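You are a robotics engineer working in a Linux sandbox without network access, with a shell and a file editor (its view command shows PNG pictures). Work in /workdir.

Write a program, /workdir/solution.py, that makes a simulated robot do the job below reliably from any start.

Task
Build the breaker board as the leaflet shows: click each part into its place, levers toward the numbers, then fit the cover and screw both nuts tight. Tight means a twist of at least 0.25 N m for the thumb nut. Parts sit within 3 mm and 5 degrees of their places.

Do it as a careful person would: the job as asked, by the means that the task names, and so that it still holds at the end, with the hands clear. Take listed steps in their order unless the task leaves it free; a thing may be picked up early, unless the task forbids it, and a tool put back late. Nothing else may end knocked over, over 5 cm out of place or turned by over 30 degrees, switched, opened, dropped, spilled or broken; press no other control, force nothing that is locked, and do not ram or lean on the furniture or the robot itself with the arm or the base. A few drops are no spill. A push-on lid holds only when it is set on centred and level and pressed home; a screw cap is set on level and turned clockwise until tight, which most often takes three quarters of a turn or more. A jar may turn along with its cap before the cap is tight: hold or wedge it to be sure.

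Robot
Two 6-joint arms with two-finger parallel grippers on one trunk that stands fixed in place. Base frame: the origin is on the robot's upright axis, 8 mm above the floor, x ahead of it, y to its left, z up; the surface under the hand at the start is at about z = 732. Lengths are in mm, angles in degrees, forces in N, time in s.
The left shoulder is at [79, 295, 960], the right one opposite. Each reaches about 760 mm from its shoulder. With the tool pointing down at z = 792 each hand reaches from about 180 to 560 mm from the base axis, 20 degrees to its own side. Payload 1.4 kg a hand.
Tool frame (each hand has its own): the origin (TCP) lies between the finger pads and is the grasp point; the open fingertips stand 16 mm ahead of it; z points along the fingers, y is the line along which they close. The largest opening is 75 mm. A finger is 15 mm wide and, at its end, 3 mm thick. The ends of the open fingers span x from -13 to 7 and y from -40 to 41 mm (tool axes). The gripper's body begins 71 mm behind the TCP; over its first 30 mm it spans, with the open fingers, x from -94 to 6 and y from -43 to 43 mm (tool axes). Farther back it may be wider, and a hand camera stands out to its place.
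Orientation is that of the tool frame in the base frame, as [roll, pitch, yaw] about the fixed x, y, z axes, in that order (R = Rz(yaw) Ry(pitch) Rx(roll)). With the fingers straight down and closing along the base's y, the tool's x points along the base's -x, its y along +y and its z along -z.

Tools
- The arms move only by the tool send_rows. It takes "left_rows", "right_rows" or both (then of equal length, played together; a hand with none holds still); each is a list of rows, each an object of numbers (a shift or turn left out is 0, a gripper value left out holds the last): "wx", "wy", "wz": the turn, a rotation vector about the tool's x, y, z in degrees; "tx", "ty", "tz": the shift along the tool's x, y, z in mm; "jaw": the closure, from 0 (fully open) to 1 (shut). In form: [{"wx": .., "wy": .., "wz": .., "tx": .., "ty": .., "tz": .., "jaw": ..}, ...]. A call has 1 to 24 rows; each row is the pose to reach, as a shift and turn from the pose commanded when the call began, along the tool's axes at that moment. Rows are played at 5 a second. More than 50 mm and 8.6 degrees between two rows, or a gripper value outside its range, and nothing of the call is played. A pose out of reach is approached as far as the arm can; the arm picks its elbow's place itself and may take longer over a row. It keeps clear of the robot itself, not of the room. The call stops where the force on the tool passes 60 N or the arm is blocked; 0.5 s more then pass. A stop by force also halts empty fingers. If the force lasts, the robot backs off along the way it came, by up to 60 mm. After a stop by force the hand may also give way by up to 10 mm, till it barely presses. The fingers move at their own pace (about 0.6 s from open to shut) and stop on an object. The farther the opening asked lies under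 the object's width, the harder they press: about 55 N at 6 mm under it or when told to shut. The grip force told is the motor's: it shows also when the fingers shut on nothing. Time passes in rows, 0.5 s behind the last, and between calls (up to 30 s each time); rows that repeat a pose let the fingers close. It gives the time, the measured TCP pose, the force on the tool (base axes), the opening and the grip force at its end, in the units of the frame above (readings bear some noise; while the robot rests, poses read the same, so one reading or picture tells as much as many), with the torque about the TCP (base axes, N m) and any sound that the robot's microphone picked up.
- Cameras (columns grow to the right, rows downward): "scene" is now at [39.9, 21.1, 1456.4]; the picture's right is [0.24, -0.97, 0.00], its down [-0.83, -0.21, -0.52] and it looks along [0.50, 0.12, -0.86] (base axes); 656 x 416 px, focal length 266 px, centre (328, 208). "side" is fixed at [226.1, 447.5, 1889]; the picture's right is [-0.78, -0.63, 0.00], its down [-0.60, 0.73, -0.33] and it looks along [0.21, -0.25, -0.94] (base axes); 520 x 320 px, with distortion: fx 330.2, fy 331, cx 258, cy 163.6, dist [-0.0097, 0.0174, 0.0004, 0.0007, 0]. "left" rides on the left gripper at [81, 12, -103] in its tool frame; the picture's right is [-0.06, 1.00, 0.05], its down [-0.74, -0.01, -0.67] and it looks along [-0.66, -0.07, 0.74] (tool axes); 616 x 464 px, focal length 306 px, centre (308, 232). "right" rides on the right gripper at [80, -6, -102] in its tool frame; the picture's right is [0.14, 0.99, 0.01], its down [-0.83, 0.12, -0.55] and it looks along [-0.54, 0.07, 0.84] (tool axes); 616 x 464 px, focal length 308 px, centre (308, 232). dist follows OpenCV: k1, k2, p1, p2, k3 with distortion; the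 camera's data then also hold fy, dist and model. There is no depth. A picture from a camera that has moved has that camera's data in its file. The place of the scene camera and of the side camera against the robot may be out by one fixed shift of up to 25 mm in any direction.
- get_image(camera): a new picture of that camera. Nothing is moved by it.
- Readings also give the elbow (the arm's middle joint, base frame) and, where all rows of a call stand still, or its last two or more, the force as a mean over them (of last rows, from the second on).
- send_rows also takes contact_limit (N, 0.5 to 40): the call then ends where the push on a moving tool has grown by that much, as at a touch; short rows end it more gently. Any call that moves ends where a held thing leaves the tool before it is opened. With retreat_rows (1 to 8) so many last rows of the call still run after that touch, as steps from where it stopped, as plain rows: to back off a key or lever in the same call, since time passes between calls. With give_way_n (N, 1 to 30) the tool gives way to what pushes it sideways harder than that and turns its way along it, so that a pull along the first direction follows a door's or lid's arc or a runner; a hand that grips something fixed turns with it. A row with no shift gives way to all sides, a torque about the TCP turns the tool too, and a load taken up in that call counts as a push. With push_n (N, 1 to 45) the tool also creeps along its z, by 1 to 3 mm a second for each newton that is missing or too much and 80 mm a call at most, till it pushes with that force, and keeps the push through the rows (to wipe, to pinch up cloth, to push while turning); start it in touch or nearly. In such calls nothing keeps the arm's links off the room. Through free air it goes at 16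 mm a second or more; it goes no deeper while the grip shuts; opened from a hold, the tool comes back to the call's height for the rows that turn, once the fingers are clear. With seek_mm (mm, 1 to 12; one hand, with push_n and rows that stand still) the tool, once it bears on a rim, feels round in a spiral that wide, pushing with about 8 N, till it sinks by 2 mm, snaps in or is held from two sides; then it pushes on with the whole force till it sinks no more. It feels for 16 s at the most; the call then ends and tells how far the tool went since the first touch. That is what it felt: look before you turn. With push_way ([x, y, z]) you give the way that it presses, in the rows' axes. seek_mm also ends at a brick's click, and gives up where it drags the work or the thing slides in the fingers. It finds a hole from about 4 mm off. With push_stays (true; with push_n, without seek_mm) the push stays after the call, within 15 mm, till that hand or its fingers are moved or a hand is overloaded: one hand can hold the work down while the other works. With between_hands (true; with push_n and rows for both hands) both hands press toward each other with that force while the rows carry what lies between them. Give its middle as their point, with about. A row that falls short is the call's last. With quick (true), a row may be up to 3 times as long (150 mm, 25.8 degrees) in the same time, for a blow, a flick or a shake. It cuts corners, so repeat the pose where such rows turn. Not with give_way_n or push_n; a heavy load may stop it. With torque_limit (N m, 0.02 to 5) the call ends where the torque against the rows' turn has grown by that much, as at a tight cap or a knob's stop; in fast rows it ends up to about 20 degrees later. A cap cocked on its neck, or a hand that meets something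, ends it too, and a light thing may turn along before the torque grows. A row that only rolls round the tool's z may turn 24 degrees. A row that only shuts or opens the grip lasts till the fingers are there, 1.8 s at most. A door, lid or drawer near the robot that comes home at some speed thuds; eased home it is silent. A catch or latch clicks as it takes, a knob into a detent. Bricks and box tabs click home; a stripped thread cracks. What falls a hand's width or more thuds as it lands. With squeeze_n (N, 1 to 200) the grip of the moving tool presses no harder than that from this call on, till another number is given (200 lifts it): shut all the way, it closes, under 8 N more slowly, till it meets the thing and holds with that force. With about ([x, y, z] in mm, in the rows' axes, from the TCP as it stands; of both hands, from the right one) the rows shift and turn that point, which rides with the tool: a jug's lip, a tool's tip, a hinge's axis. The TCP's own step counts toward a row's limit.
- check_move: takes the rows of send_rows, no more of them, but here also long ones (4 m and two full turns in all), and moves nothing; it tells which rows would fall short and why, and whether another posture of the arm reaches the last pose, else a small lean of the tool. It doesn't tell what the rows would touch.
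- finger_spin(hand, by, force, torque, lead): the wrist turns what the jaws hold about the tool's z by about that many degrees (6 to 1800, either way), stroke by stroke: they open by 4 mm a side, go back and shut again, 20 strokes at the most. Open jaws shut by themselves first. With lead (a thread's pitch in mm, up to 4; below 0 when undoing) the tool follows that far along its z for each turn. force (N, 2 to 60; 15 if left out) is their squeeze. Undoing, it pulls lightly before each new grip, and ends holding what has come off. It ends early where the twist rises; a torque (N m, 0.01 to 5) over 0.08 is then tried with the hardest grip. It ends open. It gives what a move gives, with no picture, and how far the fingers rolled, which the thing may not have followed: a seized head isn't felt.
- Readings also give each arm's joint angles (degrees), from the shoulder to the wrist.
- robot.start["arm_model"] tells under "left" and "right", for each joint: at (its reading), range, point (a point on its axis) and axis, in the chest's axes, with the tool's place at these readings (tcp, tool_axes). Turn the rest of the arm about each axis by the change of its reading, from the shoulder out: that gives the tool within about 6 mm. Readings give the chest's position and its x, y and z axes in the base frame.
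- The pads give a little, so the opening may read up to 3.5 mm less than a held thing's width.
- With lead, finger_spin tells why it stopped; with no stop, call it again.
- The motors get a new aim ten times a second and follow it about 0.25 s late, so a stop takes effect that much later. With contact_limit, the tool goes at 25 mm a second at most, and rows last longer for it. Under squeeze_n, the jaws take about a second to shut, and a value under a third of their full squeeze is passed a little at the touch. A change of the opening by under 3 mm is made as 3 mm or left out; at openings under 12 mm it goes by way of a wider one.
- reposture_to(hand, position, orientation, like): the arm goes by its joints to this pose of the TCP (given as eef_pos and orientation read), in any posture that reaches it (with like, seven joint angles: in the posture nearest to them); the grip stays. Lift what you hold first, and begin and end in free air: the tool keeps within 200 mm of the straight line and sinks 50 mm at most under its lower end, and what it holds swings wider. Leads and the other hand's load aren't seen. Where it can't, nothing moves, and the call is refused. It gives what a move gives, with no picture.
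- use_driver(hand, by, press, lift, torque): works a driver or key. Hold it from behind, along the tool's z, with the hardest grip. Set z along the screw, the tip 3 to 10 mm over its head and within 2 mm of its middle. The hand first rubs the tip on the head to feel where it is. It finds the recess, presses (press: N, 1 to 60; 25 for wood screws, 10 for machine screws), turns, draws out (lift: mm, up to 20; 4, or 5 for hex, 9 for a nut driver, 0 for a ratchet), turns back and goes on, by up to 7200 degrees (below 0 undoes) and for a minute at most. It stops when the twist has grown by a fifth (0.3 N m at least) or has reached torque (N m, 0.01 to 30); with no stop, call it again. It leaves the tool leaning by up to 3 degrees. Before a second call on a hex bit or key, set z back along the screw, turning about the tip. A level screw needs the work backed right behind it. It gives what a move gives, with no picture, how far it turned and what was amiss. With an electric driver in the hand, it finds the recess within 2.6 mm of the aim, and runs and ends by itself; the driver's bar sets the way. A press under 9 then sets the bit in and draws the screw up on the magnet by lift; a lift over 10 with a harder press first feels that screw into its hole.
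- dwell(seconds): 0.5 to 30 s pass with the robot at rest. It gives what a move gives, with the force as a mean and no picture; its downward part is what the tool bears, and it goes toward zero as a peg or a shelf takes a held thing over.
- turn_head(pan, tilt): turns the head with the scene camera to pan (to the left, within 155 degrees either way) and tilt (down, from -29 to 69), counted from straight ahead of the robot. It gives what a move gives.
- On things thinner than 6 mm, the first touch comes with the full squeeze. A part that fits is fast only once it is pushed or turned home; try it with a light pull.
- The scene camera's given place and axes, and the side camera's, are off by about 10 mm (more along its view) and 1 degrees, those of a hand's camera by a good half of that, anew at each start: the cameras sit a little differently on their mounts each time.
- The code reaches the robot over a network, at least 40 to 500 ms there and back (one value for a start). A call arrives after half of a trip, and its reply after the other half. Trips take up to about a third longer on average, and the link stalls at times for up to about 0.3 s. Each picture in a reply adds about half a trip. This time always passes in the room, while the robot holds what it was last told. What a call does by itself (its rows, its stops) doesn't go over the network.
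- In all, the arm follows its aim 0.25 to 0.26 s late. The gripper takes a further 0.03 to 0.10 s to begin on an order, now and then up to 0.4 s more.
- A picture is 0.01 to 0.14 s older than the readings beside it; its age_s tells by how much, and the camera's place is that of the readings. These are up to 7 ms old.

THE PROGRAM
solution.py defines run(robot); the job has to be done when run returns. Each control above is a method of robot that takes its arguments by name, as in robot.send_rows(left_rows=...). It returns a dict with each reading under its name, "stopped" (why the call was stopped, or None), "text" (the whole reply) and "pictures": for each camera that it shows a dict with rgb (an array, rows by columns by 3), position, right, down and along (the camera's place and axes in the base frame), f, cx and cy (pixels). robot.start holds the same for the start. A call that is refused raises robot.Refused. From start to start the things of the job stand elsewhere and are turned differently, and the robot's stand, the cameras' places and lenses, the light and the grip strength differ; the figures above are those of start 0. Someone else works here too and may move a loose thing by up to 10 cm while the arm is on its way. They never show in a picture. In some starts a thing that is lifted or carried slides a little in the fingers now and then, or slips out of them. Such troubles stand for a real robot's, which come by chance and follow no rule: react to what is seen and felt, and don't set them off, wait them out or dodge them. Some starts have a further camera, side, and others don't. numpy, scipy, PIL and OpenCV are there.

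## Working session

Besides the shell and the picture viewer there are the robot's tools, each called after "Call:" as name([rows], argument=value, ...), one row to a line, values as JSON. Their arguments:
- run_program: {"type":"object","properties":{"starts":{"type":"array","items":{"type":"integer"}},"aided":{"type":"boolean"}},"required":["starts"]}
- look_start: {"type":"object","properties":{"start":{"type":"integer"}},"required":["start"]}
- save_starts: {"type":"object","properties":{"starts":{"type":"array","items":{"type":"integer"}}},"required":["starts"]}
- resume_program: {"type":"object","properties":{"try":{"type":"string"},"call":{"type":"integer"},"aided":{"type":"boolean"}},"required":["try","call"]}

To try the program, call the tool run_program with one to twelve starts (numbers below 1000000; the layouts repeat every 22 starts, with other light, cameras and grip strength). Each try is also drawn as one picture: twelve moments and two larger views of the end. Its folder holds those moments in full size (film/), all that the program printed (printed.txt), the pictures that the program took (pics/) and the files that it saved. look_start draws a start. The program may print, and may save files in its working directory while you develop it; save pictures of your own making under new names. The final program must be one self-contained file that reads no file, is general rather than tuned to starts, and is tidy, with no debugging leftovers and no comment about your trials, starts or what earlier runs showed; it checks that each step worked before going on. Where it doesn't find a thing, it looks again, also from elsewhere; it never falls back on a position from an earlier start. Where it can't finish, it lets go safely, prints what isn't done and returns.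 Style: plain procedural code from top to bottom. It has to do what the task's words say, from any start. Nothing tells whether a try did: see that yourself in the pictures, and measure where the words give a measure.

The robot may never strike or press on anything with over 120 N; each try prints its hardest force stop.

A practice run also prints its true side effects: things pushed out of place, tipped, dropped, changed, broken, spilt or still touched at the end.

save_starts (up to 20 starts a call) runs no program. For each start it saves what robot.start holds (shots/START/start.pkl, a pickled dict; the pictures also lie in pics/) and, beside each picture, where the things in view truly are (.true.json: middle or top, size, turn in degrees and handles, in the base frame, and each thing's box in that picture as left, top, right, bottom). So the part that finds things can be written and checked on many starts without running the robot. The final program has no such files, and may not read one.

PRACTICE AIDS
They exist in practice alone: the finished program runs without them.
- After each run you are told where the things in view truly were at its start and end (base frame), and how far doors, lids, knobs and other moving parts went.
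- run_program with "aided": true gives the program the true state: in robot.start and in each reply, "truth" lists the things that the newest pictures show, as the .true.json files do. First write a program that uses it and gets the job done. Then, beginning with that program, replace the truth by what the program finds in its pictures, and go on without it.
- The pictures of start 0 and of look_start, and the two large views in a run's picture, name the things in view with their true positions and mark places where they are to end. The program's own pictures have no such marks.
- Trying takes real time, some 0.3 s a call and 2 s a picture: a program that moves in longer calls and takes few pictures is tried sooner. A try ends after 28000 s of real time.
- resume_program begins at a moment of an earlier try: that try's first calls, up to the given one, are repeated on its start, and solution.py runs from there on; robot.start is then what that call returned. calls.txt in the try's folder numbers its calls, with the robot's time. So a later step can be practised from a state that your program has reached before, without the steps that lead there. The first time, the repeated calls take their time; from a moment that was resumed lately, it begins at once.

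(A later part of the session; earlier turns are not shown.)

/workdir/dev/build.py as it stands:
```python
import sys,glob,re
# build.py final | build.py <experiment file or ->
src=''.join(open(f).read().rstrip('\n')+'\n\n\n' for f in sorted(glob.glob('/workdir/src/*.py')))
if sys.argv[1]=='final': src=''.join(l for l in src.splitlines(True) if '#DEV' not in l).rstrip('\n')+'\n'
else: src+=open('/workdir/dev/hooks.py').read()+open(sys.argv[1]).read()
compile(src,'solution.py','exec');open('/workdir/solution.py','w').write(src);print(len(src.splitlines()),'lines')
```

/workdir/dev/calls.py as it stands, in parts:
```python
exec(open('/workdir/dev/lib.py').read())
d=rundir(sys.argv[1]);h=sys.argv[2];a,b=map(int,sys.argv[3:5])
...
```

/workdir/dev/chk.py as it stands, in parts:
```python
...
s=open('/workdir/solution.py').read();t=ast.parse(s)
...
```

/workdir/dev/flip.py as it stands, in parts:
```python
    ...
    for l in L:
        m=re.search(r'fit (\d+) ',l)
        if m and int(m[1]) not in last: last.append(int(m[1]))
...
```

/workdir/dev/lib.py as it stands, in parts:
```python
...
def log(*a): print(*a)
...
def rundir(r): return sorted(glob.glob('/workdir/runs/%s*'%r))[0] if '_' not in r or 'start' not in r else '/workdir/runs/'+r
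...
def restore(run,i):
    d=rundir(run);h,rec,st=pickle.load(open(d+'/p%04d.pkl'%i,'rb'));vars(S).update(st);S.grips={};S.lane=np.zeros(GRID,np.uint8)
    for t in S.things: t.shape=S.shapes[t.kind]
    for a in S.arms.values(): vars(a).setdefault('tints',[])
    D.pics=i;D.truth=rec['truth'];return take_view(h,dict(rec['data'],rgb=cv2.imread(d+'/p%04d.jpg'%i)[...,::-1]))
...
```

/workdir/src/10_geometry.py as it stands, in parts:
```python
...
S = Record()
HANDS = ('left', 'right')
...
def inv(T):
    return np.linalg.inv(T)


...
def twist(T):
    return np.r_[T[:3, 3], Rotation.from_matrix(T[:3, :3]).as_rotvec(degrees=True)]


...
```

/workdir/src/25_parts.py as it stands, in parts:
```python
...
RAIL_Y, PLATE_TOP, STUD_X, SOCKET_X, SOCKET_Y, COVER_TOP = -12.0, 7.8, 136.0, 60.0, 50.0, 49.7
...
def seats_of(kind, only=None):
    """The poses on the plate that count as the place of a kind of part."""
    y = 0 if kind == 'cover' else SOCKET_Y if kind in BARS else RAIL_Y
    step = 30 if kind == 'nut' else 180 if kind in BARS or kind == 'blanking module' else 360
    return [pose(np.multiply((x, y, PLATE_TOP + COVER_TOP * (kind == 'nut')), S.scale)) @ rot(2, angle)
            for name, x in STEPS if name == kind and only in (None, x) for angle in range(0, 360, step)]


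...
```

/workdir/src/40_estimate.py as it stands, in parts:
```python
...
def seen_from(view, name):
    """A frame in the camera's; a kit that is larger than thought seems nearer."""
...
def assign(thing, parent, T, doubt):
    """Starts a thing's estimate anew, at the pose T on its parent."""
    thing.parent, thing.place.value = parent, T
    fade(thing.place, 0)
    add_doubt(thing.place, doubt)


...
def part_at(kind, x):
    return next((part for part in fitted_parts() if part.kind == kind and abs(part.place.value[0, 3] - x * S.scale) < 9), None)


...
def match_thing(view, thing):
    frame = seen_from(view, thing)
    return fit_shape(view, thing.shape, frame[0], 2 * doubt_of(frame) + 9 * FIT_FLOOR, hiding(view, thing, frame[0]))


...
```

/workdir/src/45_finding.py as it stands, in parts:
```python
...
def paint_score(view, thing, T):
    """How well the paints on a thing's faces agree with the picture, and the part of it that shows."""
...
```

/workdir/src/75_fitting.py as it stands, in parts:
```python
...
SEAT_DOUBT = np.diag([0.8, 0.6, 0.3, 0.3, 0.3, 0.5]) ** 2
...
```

```bash
cd /workdir && awk -F'[[ ]' '$2>=1314 && $2<=1520' runs/048_start610001/log.txt | grep -v " fit " | cut -c1-200 | awk 'NR<22 || NR>55'
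```

```text
[1314 1948/2287]   BOARD ['cov 0.89/152', 'nut 0.81/61']
[1314 1948/2287] CHECKPOINT ('nut', -136.0)
[1314 1948/2288] PLAN nut!l30:13 q[-11  62 -26  24  -4   7] at[618 175] toFalse
[1319 1961/2296]   settle [-0.5  0.6 -1.5  0.1  0.3  0.1] [-0.08 -0.86 -0.2   0.81  0.02 -0.03]
[1320 1962/2297]   stepped [ 0.14  0.97  0.   -0.28  0.   -0.08] [ 0.14  0.94  0.04 -0.28  0.   -0.05]
[1320 1962/2297]   settle [-0.5  0.6 -1.5  0.1  0.3  0.1] [-0.04 -0.58 -0.2   0.72  0.02 -0.04]
[1321 1963/2297]   stepped [ 0.14  0.95  0.   -0.25  0.   -0.05] [ 0.14  0.54  0.16 -0.25  0.   -0.05]
[1321 1963/2297]   settle [-0.4  0.5 -1.   0.   0.2  0.1] [ 0.01 -0.41 -0.2   0.65  0.02 -0.06]
[1323 1965/2299]   settle [ 2.8  0.2 -1.8 -0.   0.   0.2] [ 0.01 -0.41 -0.2   0.65  0.02 -0.06]
[1324 1966/2299]   stepped [ 0.    0.76  0.   -1.07  0.41 -0.22] [ 0.    0.63  0.23 -0.61 -0.17  0.04]
[1324 1966/2299]   settle [ 0.8 -0.5 -2.1 -0.2  0.5 -0.2] [ 0.01 -0.22 -0.2   0.47 -0.03 -0.05]
[1325 1968/2300]   stepped [ 0.    0.72  0.   -0.39 -0.19  0.  ] [ 0.    0.58 -0.05 -0.05  0.02  0.  ]
[1325 1968/2300]   settle [ 0.3  0.1 -1.7 -0.1  0.6 -0.1] [ 0.01 -0.05 -0.2   0.45 -0.02 -0.05]
[1326 1969/2301]   stepped [0.   0.54 0.   0.   0.   0.08] [0.   0.2  0.05 0.   0.   0.08]
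[1326 1969/2301]   settle [ 0.3  0.1 -0.7 -0.1  0.3 -0.1] [ 0.01  0.01 -0.2   0.45 -0.02 -0.02]
[1328 1972/2302]   round nut [-1.16 -0.3  -1.59 -0.24  0.33 -0.03]
[1329 1973/2304]   pinch nut 21.738618607438067 21.8
[1331 1976/2306]   held [-0.36  0.12  1.68 -0.14 -0.83  0.04]
[1333 1981/2313]   settle [-0.3 -0.7 -0.1 -0.7 -0.4 -0.2] [ 0.01  0.01 -0.2   0.45 -0.02 -0.02]
[1335 1983/2317]   settle [ 3.9 -4.2 -1.9 -0.1  0.  -0.2] [ 0.01  0.01 -0.2   0.45 -0.02 -0.02]
[1336 1985/2319]   stepped [ 0.    1.08  0.   -1.09 -0.49  0.  ] [ 0.    0.8  -0.02 -0.58 -0.37  0.02]
[1375 2048/2408]   settle [ 0.   0.4 -0.2  0.1 -0.1  0.1] [ 0.05  0.29 -0.2   0.18 -0.17 -0.03]
[1375 2048/2408]   stroke 5 [-1.04 -0.64 -0.4 ] 0.06
[1378 2054/2417]   settle [ 0.4  0.4 -0.3  0.1 -0.2  0.1] [ 0.05  0.29 -0.2   0.18 -0.17 -0.03]
[1378 2054/2417]   stroke 6 [-0.39 -1.69 -0.67] 0.12
[1381 2060/2427]   settle [-0.   0.6 -0.6  0.2 -0.1  0.1] [ 0.05  0.29 -0.2   0.18 -0.17 -0.03]
[1381 2060/2427]   stroke 7 [-1.66 -0.94 -1.53] 0.06
[1385 2066/2438]   settle [ 0.   0.6 -0.5  0.2 -0.2  0.1] [ 0.05  0.29 -0.2   0.18 -0.17 -0.03]
[1385 2066/2438]   stroke 8 [-1.85 -1.18 -1.26] 0.09
[1387 2072/2448]   settle [ 0.1  0.5 -0.4  0.2 -0.3  0.1] [ 0.05  0.29 -0.2   0.18 -0.17 -0.03]
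[1387 2072/2448]   stroke 9 [-1.37 -1.19 -1.02] 0.06
[1390 2078/2458]   settle [ 0.2  0.6 -0.4  0.3 -0.3  0.2] [ 0.05  0.29 -0.2   0.18 -0.17 -0.03]
[1390 2078/2458]   stroke 10 [-1.55 -1.72 -1.14] 0.09
[1394 2085/2468]   settle [ 0.   0.5 -0.5  0.3 -0.3  0.1] [ 0.05  0.29 -0.2   0.18 -0.17 -0.03]
[1394 2085/2468]   stroke 11 [-1.42 -0.84 -1.38] 0.09
[1397 2091/2478]   settle [ 0.1  0.6 -0.3  0.3 -0.2  0.2] [ 0.05  0.29 -0.2   0.18 -0.17 -0.03]
[1397 2091/2478]   stroke 12 [-1.5  -1.17 -0.75] 0.08
[1401 2098/2489]   settle [ 0.3  0.4 -0.4  0.3 -0.2  0.2] [ 0.05  0.29 -0.2   0.18 -0.17 -0.03]
[1401 2098/2489]   stroke 13 [-0.81 -1.5  -0.92] 0.08
[1405 2105/2501]   settle [-0.1  0.3 -0.2  0.3 -0.3  0.1] [ 0.05  0.29 -0.2   0.18 -0.17 -0.03]
[1405 2105/2501]   stroke 14 [-1.16 -0.3  -0.42] 0.09
[1407 2110/2510]   settle [-0.1  0.6 -0.6  0.3 -0.2  0.2] [ 0.05  0.29 -0.2   0.18 -0.17 -0.03]
[1407 2110/2510]   stroke 15 [-1.91 -0.83 -1.5 ] 0.12
[1412 2116/2522]   settle [-0.2  0.4 -0.8  0.  -0.4  0.2] [ 0.05  0.29 -0.2   0.18 -0.17 -0.03]
[1412 2116/2522]   stroke 16 [-1.39 -0.11 -1.92] 0.1
[1414 2122/2533]   settle [ 0.4  0.2 -0.4  0.1 -0.2  0.1] [ 0.05  0.29 -0.2   0.18 -0.17 -0.03]
[1414 2122/2533]   stroke 17 [ 0.04 -1.44 -0.88] 0.09
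[1416 2127/2542]   settle [ 0.3  0.2 -0.3  0.  -0.3  0.2] [ 0.05  0.29 -0.2   0.18 -0.17 -0.03]
[1416 2127/2542]   stroke 18 [-0.11 -1.14 -0.68] 0.07
[1418 2132/2551]   settle [ 0.1  0.2 -0.4  0.1 -0.2  0.1] [ 0.05  0.29 -0.2   0.18 -0.17 -0.03]
[1418 2132/2551]   stroke 19 [-0.34 -0.54 -0.94] 0.09
[1421 2138/2561]   settle [ 0.1  0.  -0.4  0.1 -0.2  0.1] [ 0.05  0.29 -0.2   0.18 -0.17 -0.03]
[1421 2138/2561]   stroke 20 [ 0.04 -0.34 -0.91] 0.08
[1424 2144/2571]   settle [ 0.1  0.2 -0.3  0.  -0.2  0.1] [ 0.05  0.29 -0.2   0.18 -0.17 -0.03]
[1424 2144/2571]   stroke 21 [-0.46 -0.74 -0.82] 0.13
[1427 2150/2581]   settle [-0.   0.2 -0.4 -0.  -0.3  0.2] [ 0.05  0.29 -0.2   0.18 -0.17 -0.03]
[1427 2150/2581]   stroke 22 [-0.53 -0.21 -0.96] 0.09
[1430 2156/2592]   settle [-0.1  0.2 -0.3 -0.  -0.1  0.1] [ 0.05  0.29 -0.2   0.18 -0.17 -0.03]
[1430 2156/2592]   stroke 23 [-0.71  0.06 -0.85] 0.12
[1434 2161/2603]   settle [-0.5 -0.2 -0.3 -0.2 -0.2  0.2] [ 0.05  0.29 -0.2   0.18 -0.17 -0.03]
[1434 2161/2603]   stroke 24 [-0.25  1.76 -0.82] 0.12
[1438 2169/2616]   settle [ 0.1  0.1 -0.5 -0.1 -0.2  0.2] [ 0.05  0.29 -0.2   0.18 -0.17 -0.03]
[1438 2169/2616]   stroke 25 [-0.27 -0.41 -1.32] 0.09
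[1440 2174/2626]   settle [-0.1  0.1 -0.7 -0.1 -0.2  0.1] [ 0.05  0.29 -0.2   0.18 -0.17 -0.03]
[1440 2174/2626]   stroke 26 [-0.57  0.25 -1.68] 0.07
[1443 2180/2637]   settle [-0.  -0.1 -0.5 -0.1 -0.3  0.2] [ 0.05  0.29 -0.2   0.18 -0.17 -0.03]
[1443 2180/2637]   stroke 27 [ 0.21  0.23 -1.14] 0.07
[1446 2186/2648]   settle [-0.1 -0.2 -0.5 -0.  -0.2  0.1] [ 0.05  0.29 -0.2   0.18 -0.17 -0.03]
[1446 2186/2648]   stroke 28 [ 0.31  0.56 -1.21] 0.03
[1448 2191/2657]   settle [ 0.1  0.  -0.5 -0.  -0.2  0.1] [ 0.05  0.29 -0.2   0.18 -0.17 -0.03]
[1448 2191/2657]   stroke 29 [-0.03 -0.21 -1.33] 0.09
[1451 2197/2669]   settle [-0.2 -0.1 -0.5  0.  -0.   0.1] [ 0.05  0.29 -0.2   0.18 -0.17 -0.03]
[1451 2197/2669]   stroke 30 [ 0.01  0.64 -1.32] 0.08
[1454 2203/2681]   settle [-0.2 -0.2 -0.6 -0.1 -0.2  0.2] [ 0.05  0.29 -0.2   0.18 -0.17 -0.03]
[1454 2203/2681]   stroke 31 [ 0.39  0.9  -1.48] 0.1
[1458 2208/2694]   settle [-0.  -0.4 -0.6 -0.1 -0.4  0.1] [ 0.05  0.29 -0.2   0.18 -0.17 -0.03]
[1458 2208/2694]   stroke 32 [ 0.99  0.72 -1.44] 0.1
[1461 2215/2706]   settle [-0.1 -0.2 -0.8 -0.2 -0.2  0.1] [ 0.05  0.29 -0.2   0.18 -0.17 -0.03]
[1461 2215/2706]   stroke 33 [ 0.34  0.59 -1.89] 0.1
[1464 2221/2718]   settle [-0.2 -0.1 -0.8 -0.1 -0.2  0.2] [ 0.05  0.29 -0.2   0.18 -0.17 -0.03]
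[1464 2221/2718]   stroke 34 [ 0.09  0.71 -2.05] 0.07
[1467 2227/2729]   settle [ 0.4 -0.4 -0.5 -0.2 -0.4  0.2] [ 0.05  0.29 -0.2   0.18 -0.17 -0.03]
[1467 2227/2729]   stroke 35 [ 1.84 -0.41 -1.15] 0.1
[1470 2233/2740]   settle [-0.1 -0.5 -0.6 -0.2 -0.1  0.1] [ 0.05  0.29 -0.2   0.18 -0.17 -0.03]
[1470 2233/2740]   stroke 36 [ 1.5   1.13 -1.4 ] 0.09
[1473 2238/2752]   settle [ 0.2 -0.5 -0.3 -0.3 -0.3  0.1] [ 0.05  0.29 -0.2   0.18 -0.17 -0.03]
[1473 2238/2752]   stroke 37 [ 1.77  0.38 -0.76] 0.08
[1476 2244/2765]   settle [ 0.2 -0.7 -0.3 -0.4 -0.2  0.1] [ 0.05  0.29 -0.2   0.18 -0.17 -0.03]
[1476 2244/2765]   stroke 38 [ 2.26  0.64 -0.78] 0.07
[1479 2250/2777]   settle [-0.3 -0.7 -0.4 -0.3 -0.1  0.2] [ 0.05  0.29 -0.2   0.18 -0.17 -0.03]
[1479 2250/2777]   stroke 39 [ 1.56  2.08 -1.04] 0.09
[1483 2256/2789]   settle [-0.2 -0.9 -0.4 -0.5 -0.   0.1] [ 0.05  0.29 -0.2   0.18 -0.17 -0.03]
[1483 2256/2789]   stroke 40 [ 2.2   1.96 -1.08] 0.06
[1486 2263/2803]   settle [-0.1 -0.9 -0.4 -0.4 -0.2  0.1] [ 0.05  0.29 -0.2   0.18 -0.17 -0.03]
[1486 2263/2803]   stroke 41 [ 2.41  1.78 -1.1 ] 0.09
[1489 2269/2814]   settle [ 0.2 -0.7 -0.5 -0.4 -0.2  0.1] [ 0.05  0.29 -0.2   0.18 -0.17 -0.03]
[1489 2269/2814]   stroke 42 [ 2.58  0.6  -1.35] 0.08
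[1492 2275/2827]   settle [ 0.1 -0.7 -0.5 -0.7 -0.3  0.1] [ 0.05  0.29 -0.2   0.18 -0.17 -0.03]
[1492 2275/2827]   stroke 43 [ 2.11  0.91 -1.36] 0.17
[1493 2277/2831] CUT left joints allow a turn about the tool's z of: [60.0, -180.0] | stopped in row 4 (left hand): the held thing left the tool; the commanded pose is now the measured one
[1506 2293/2866]   TIGHT True 43 [-0.04, 0.11, 0.54] 0.09 21.2
[1510 2297/2874]   BOARD ['cov 0.89/182', 'nut 0.83/62']
```

```bash
cd /workdir && sed -n 80,191p src/45_finding.py; grep -n "PLAN nut!\|PLAN cov!\|TIGHT" runs/048_start*/log.txt | cut -c1-110
```

```text
    kept = []
    for score, T in sorted(found, key=lambda guess: -guess[0]):
        if all(size(twist(inv(T) @ other)[3:]) > 25 for _, other in kept) and len(kept) < 3:
            kept.append((score, T))
    return kept


def paint_score(view, thing, T):
    """How well the paints on a thing's faces agree with the picture, and the part of it that shows."""
    shape = thing.shape
    box = project(view, carry(T, shape.box * S.scale))
    pixels = np.stack(np.meshgrid(*np.linspace(box.min(0), box.max(0), 45).T), -1).reshape(-1, 2)
    solid = cast(shape, inv(T)[:3, 3] / S.scale, np.c_[pixels - view.centre, np.full(len(pixels), view.f)] @ T[:3, :3])[1]
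    shown = (solid >= 0) & (sample(view.free, pixels) > 0.99)
    paints, counts = np.unique(shape.paint[solid[shown]], return_counts=True)
    scores = [sample(likeness(view, paint), pixels[shown & (shape.paint[solid] == paint)]).mean() for paint in paints]
    nose = ramp((solid[shown] == NOSE).sum(), 0, 0.08 * shown.sum() + 1) if thing.kind in MODULES else 1
    return nose * np.sqrt(counts) @ scores / (np.sqrt(counts).sum() + 1e-9), shown.sum() / max(1, (solid >= 0).sum())


def buried(point):
    """Whether a point lies inside a loose thing, where no other can be."""
    others = [thing for thing in known_things() if thing.parent == 'table' and thing is not S.plate]
    places = [(carry(inv(pose_of(thing)), point) / S.scale, thing.shape.box) for thing in others]
    return any((place > box[0]).all() and (place < box[-1] * (1, 1, 0.7)).all() for place, box in places)


def fit_guess(view, thing, T, leaning):
    """The fit near a guessed pose in the base frame, whichever way round does better, with its worth."""
    fits = []
    level = np.sqrt(np.diag(doubt_of(chain(seen_from(view, 'table'), shift(*T[:2, 3], 0)))))
    upward, tipping = (12, 14) if leaning else (level[2] + 1, level[3:5].max() + 0.5)
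    T = inv(camera_of(view)) @ T
    for _ in range(1 if thing.kind in (*BARS, 'nut', 'blanking module') else 2):
        doubt = level_doubt(thing, camera_of(view) @ T, 4 + 0.4 * upward + 6 * (thing.kind in LARGE), 6, upward, tipping)
        fit = fit_shape(view, thing.shape, T, doubt, hiding(view, thing, T), good=0.85)
        if fit is None or fit.match < 0.3 or buried(carry(camera_of(view) @ fit.T, thing.shape.middle * S.scale)):
            break
        fit.paint, fit.shown = paint_score(view, thing, fit.T)
        fit.worth = fit.match + 0.5 * fit.paint - 4 / fit.count - ramp(fit.shown, 0.8 if thing.kind in LARGE else 0.95, 0)
        favour = {'plate': len(fitted_parts()) / 100, 'cover': 0.1, 'light breaker': -0.1, 'blanking module': -0.1}
        fit.worth += favour.get(thing.kind, 0)
        fits.append(fit)
        T = fit.T @ rot(2, 180)
    return fits


def revisit(view):
    note_travel(S.arms[view.hand], view.q)


def discover(views, thing, least=1.0, leaning=False):
    """Searches pictures for a thing whose place isn't known; tells whether it is found."""
    def gain(paint):
        rival = np.maximum(likeness(view, 0), 0.45) if paint else 0.3
        return cv2.blur((likeness(view, paint) - rival) * unexplained(view, paint), (3, 3)) * (1 if paint in PLAIN else 2)

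    best, source, leaning = Record(worth=0.0), None, leaning and (thing.kind not in LARGE or least <= 1)
    lines = sorted((ray for view in views for ray in sight_lines(view, thing.kind)), key=lambda ray: -ray[0])
    for tried, (_, view, ray) in enumerate(lines[:12 if least > 1 else 40]):
        if best.worth < 1.22 - 0.04 * min(tried, 3):
            revisit(view)
            for score, T in guesses(view, thing.kind, ray, {paint: gain(paint) for paint in {0, *thing.shape.paint}}):
                for fit in fit_guess(view, thing, T, leaning) if score > 0 else ():
                    if fit.worth > best.worth:
                        best, source = fit, view
    note_guess(source, thing, best)  #DEV
    if best.worth < least - 0.05 * (thing.kind == 'nut'):
        return False
    revisit(source)
    T = inv(pose_of('table')) @ camera_of(source) @ best.T
    T = T if leaning else laid(thing, T)
    assign(thing, 'table', T, level_doubt(thing, T, 200, 60, *((30, 30) if leaning else ())))
    source.fits.append((thing, best))
    learn_fit(seen_from(source, thing), best, 0.25)
    for view in views:
        if view is not source and in_sight(view, inv(camera_of(view)) @ pose_of(thing), thing.shape):
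            revisit(view)
            fit = match_thing(view, thing)
            if convincing(fit) and fit.match > 0.7 + 0.008 * fit.strain and fit.count > 45:
                view.fits.append((thing, fit))
                learn_fit(seen_from(view, thing), fit, 0.25)
    return True


def solve_afresh(views):
    """Works the whole estimate out again from the first pictures at once, which undoes early errors."""
    for _ in range(3):
        weight, pull = np.zeros_like(S.doubt), np.zeros(len(S.doubt))
        for item in S.unknowns:
            off = twist(inv(item.value) @ item.first) if item.value.ndim == 2 else item.first - item.value
            weight[item.at, item.at], pull[item.at] = item.doubts ** -2.0, off / item.doubts ** 2
        for thing in known_things():
            thing.place.value, pull[thing.place.at] = laid(thing, thing.place.value), 0
            weight[np.ix_(thing.place.at, thing.place.at)] = inv(level_doubt(thing, thing.place.value, 200, 60, 0.3, 0.15))
        for view in views:
            revisit(view)
            drift, H, g = S.arms[view.hand].drift, np.zeros_like(weight), np.zeros_like(pull)
            drift.value, pull[drift.at] = np.eye(4), 0
            for thing, fit in view.fits:
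                T, slopes = seen_from(view, thing)
                miss = twist(inv(T) @ pose(fit.T[:3, 3] * (1 if thing in HANDS else S.scale / fit.scale), fit.T[:3, :3]))
                slack = FIT_FLOOR + (slopes[:, drift.at] * DRIFT ** 2) @ slopes[:, drift.at].T
                strain = miss @ np.linalg.solve(4 * np.eye(6) + fit.H @ slack, fit.H @ miss)
                soften = inv(4 * np.eye(6) + fit.H @ FIT_FLOOR) / (1 + (strain / 25) ** 2)
                H, g = H + slopes.T @ soften @ fit.H @ slopes, g + slopes.T @ soften @ (fit.H @ miss + fit.g)
            share = H[:, drift.at] @ inv(H[np.ix_(drift.at, drift.at)] + np.diag(DRIFT ** -2))
            rest = ~np.isin(np.arange(len(pull)), drift.at)
            weight += (H - share @ H[drift.at]) * np.outer(rest, rest)
            pull += (g - share @ g[drift.at]) * rest
        S.doubt = inv(weight)
        amend(S.doubt @ pull)
runs/048_start1071/log.txt:1130:[938 1738/1757] PLAN cov!l15:8 q[ 10  39   2  35   8 -32] at[505 352] toFalse
runs/048_start1071/log.txt:1268:[976 1805/1839] PLAN nut!l0:4 q[ 19  19  51  18   0 -57] at[278 340] toFalse
runs/048_start1071/log.txt:1552:[1127 2126/2307]   TIGHT True 35 [-0.08, -0.48, 0.5] 0.07500000000000001 22.9
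runs/048_start1071/log.txt:1556:[1131 2130/2314] PLAN nut!r15:6 q[21 26 37 11 -6 25] at[ 356 -186] toFalse
runs/048_start1071/log.txt:1837:[1317 2493/2786]   TIGHT True 35 [0.34, 0.01, 0.57] 0.1 23.1
runs/048_start454418/log.txt:1271:[1085 1904/1904] PLAN cov!l23:11 q[  9  32  13  24 -10  25] at[468 323] toFa
runs/048_start454418/log.txt:1365:[1113 1953/1960] PLAN nut!r15:7 q[  9  33  23  23 -10  46] at[ 419 -241] toF
runs/048_start454418/log.txt:1624:[1279 2284/2409]   TIGHT True 36 [0.01, 0.25, 0.51] 0.09 22.4
runs/048_start454418/log.txt:1628:[1283 2289/2417] PLAN nut!r30:13 q[ 11  29  31  24  29 -80] at[ 377 -184] to
runs/048_start454418/log.txt:1933:[1482 2669/3059]   TIGHT True 36 [0.07, 0.13, 0.55] 0.09 21.6
runs/048_start610001/log.txt:1322:[1074 1550/1699] PLAN cov!l0:13 q[ -6  50 -17  57   0 105] at[502 304] toFal
runs/048_start610001/log.txt:1502:[1123 1619/1785] PLAN nut!r22:7 q[-31  41  12  14   2  -5] at[ 440 -525] toF
runs/048_start610001/log.txt:1806:[1310 1944/2281]   TIGHT True 43 [0.09, -0.11, 0.52] 0.08 21.2
runs/048_start610001/log.txt:1810:[1314 1948/2288] PLAN nut!l30:13 q[-11  62 -26  24  -4   7] at[618 175] toFa
runs/048_start610001/log.txt:2125:[1506 2293/2866]   TIGHT True 43 [-0.04, 0.11, 0.54] 0.09 21.2
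runs/048_start610002/log.txt:1024:[883 1484/1522] PLAN cov!l22:11 q[12 29 18 21 -7 19] at[456 343] toFalse
runs/048_start610002/log.txt:1166:[923 1549/1592] PLAN nut!l0:5 q[ -6  45   2  42   0 -92] at[471 209] toFalse
runs/048_start610002/log.txt:1450:[1112 1903/2170]   TIGHT True 37 [-0.01, -0.35, 0.49] 0.08 22.0
runs/048_start610002/log.txt:1454:[1116 1908/2178] PLAN nut!r15:7 q[ 16  20  44  22 -14  81] at[ 322 -225] toF
runs/048_start610002/log.txt:1839:[1320 2276/2683]   TIGHT True 36 [-0.14, 0.47, 0.63] 0.09 22.6
```

```bash
cd /workdir && cat > dev/stud.py <<'EOF'
exec(open('/workdir/dev/lib.py').read())
import re
def note_fit(*a): pass
for run in sys.argv[1:]:
    d=rundir(run);L=open(d+'/log.txt').read();L=L[L.index('PLAN nut!'):]
    pics=sorted({int(x) for x in re.findall(r' fit (\d+) ',L)})
    rows=[]
    for i in pics:
        v=restore(run,i)
        nuts=[t for t in S.things if t.kind=='nut']
        if any(n.parent in HANDS for n in nuts): continue
        for x in(-STUD_X,STUD_X):
            v=restore(run,i);nuts=[t for t in S.things if t.kind=='nut']
            on=part_at('nut',x);n=on or [n for n in nuts if n.parent is not S.plate][0];z0=n.place.value[2,3]-seats_of('nut',x)[0][2,3]
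            assign(n,S.plate,seats_of('nut',x)[0],4*SEAT_DOUBT+np.diag([0,0,9,0,0,0]));f=match_thing(v,n)
            if f and f.count>25: rows.append((bool(on),i,round(f.match,2),round(paint_score(v,n,f.T)[0],2),int(f.count),round(f.strain,1),round(twist(inv(seen_from(v,n)[0])@f.T)[2],1),round(z0,1) if on else 0))
    print(run)
    for on in(False,True): print(on,' '.join('%d:m%.2f p%.2f n%d s%.0f z%.0f/%.0f |'%r[1:] for r in sorted([r for r in rows if r[0]==on],key=lambda r:(r[2]+r[3]/2)*(1 if on else -1))[:7]))
EOF
(python3 dev/stud.py 048_start454418 048_start1071 > /tmp/o1 2>&1 & python3 dev/stud.py 048_start610001 048_start610002 > /tmp/o2 2>&1; wait); cat /tmp/o1 /tmp/o2
```

```text
048_start454418
False 315:m0.21 p0.19 n25 s2 z-3/0 |
True 340:m0.79 p0.82 n62 s0 z0/1 | 322:m0.85 p0.89 n62 s1 z1/1 | 333:m0.86 p0.89 n59 s4 z8/6 | 321:m0.85 p0.92 n57 s0 z1/1 | 319:m0.86 p0.93 n57 s1 z3/4 | 318:m0.85 p0.96 n57 s1 z4/5 | 320:m0.89 p0.92 n57 s1 z3/2 |
048_start1071
False 281:m0.06 p0.11 n48 s0 z0/0 |
True 290:m0.55 p0.42 n39 s0 z1/1 | 297:m0.79 p0.87 n62 s0 z0/1 | 294:m0.78 p0.94 n57 s1 z3/4 | 291:m0.80 p0.95 n61 s2 z2/6 | 273:m0.81 p0.93 n62 s2 z5/6 | 296:m0.84 p0.93 n58 s1 z0/1 | 295:m0.84 p0.94 n58 s0 z2/2 |
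048_start610001
False 
True 345:m0.31 p0.23 n44 s0 z1/-0 | 329:m0.75 p0.95 n58 s1 z5/6 | 335:m0.81 p0.85 n61 s0 z-0/-0 | 346:m0.85 p0.79 n53 s0 z1/-0 | 354:m0.83 p0.90 n62 s0 z-1/-0 | 330:m0.81 p0.95 n59 s1 z5/5 | 334:m0.83 p0.93 n58 s0 z-0/-0 |
048_start610002
False 278:m0.04 p0.09 n45 s0 z-1/0 |
True 291:m0.64 p0.35 n34 s0 z-2/0 | 298:m0.82 p0.88 n63 s0 z-0/1 | 276:m0.84 p0.89 n61 s0 z0/0 | 269:m0.87 p0.87 n62 s1 z4/6 | 294:m0.85 p0.95 n57 s0 z3/5 | 295:m0.85 p0.95 n58 s0 z2/4 | 296:m0.86 p0.93 n57 s0 z1/2 |
```

```bash
cd /workdir && python3 dev/build.py final && python3 dev/chk.py && cp solution.py dev/final_v3.py && for d in runs/048_start1071 runs/048_start610002 runs/048_start610001; do find $d -maxdepth 1 -type f \( -name 'p[0-9]*.pkl' -o -name 'p[0-9]*.jpg' -o -name 'cp*.pkl' \) -delete; done; python3 -c "
import random
random.seed(20270106);s=[];l=set()
while len(s)<12:
    n=random.randrange(1000,1000000)
    if n%22 not in l: l.add(n%22);s.append(n)
print(s,[n%22 for n in s])" | tee /tmp/starts.txt
```

```text
2412 lines
unused []
leftovers [] lines 2412 longest 130
[114378, 414163, 567826, 827173, 96006, 860925, 386603, 515817, 964043, 650390, 607210, 845931] [0, 13, 6, 17, 20, 21, 19, 5, 3, 4, 10, 9]
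```

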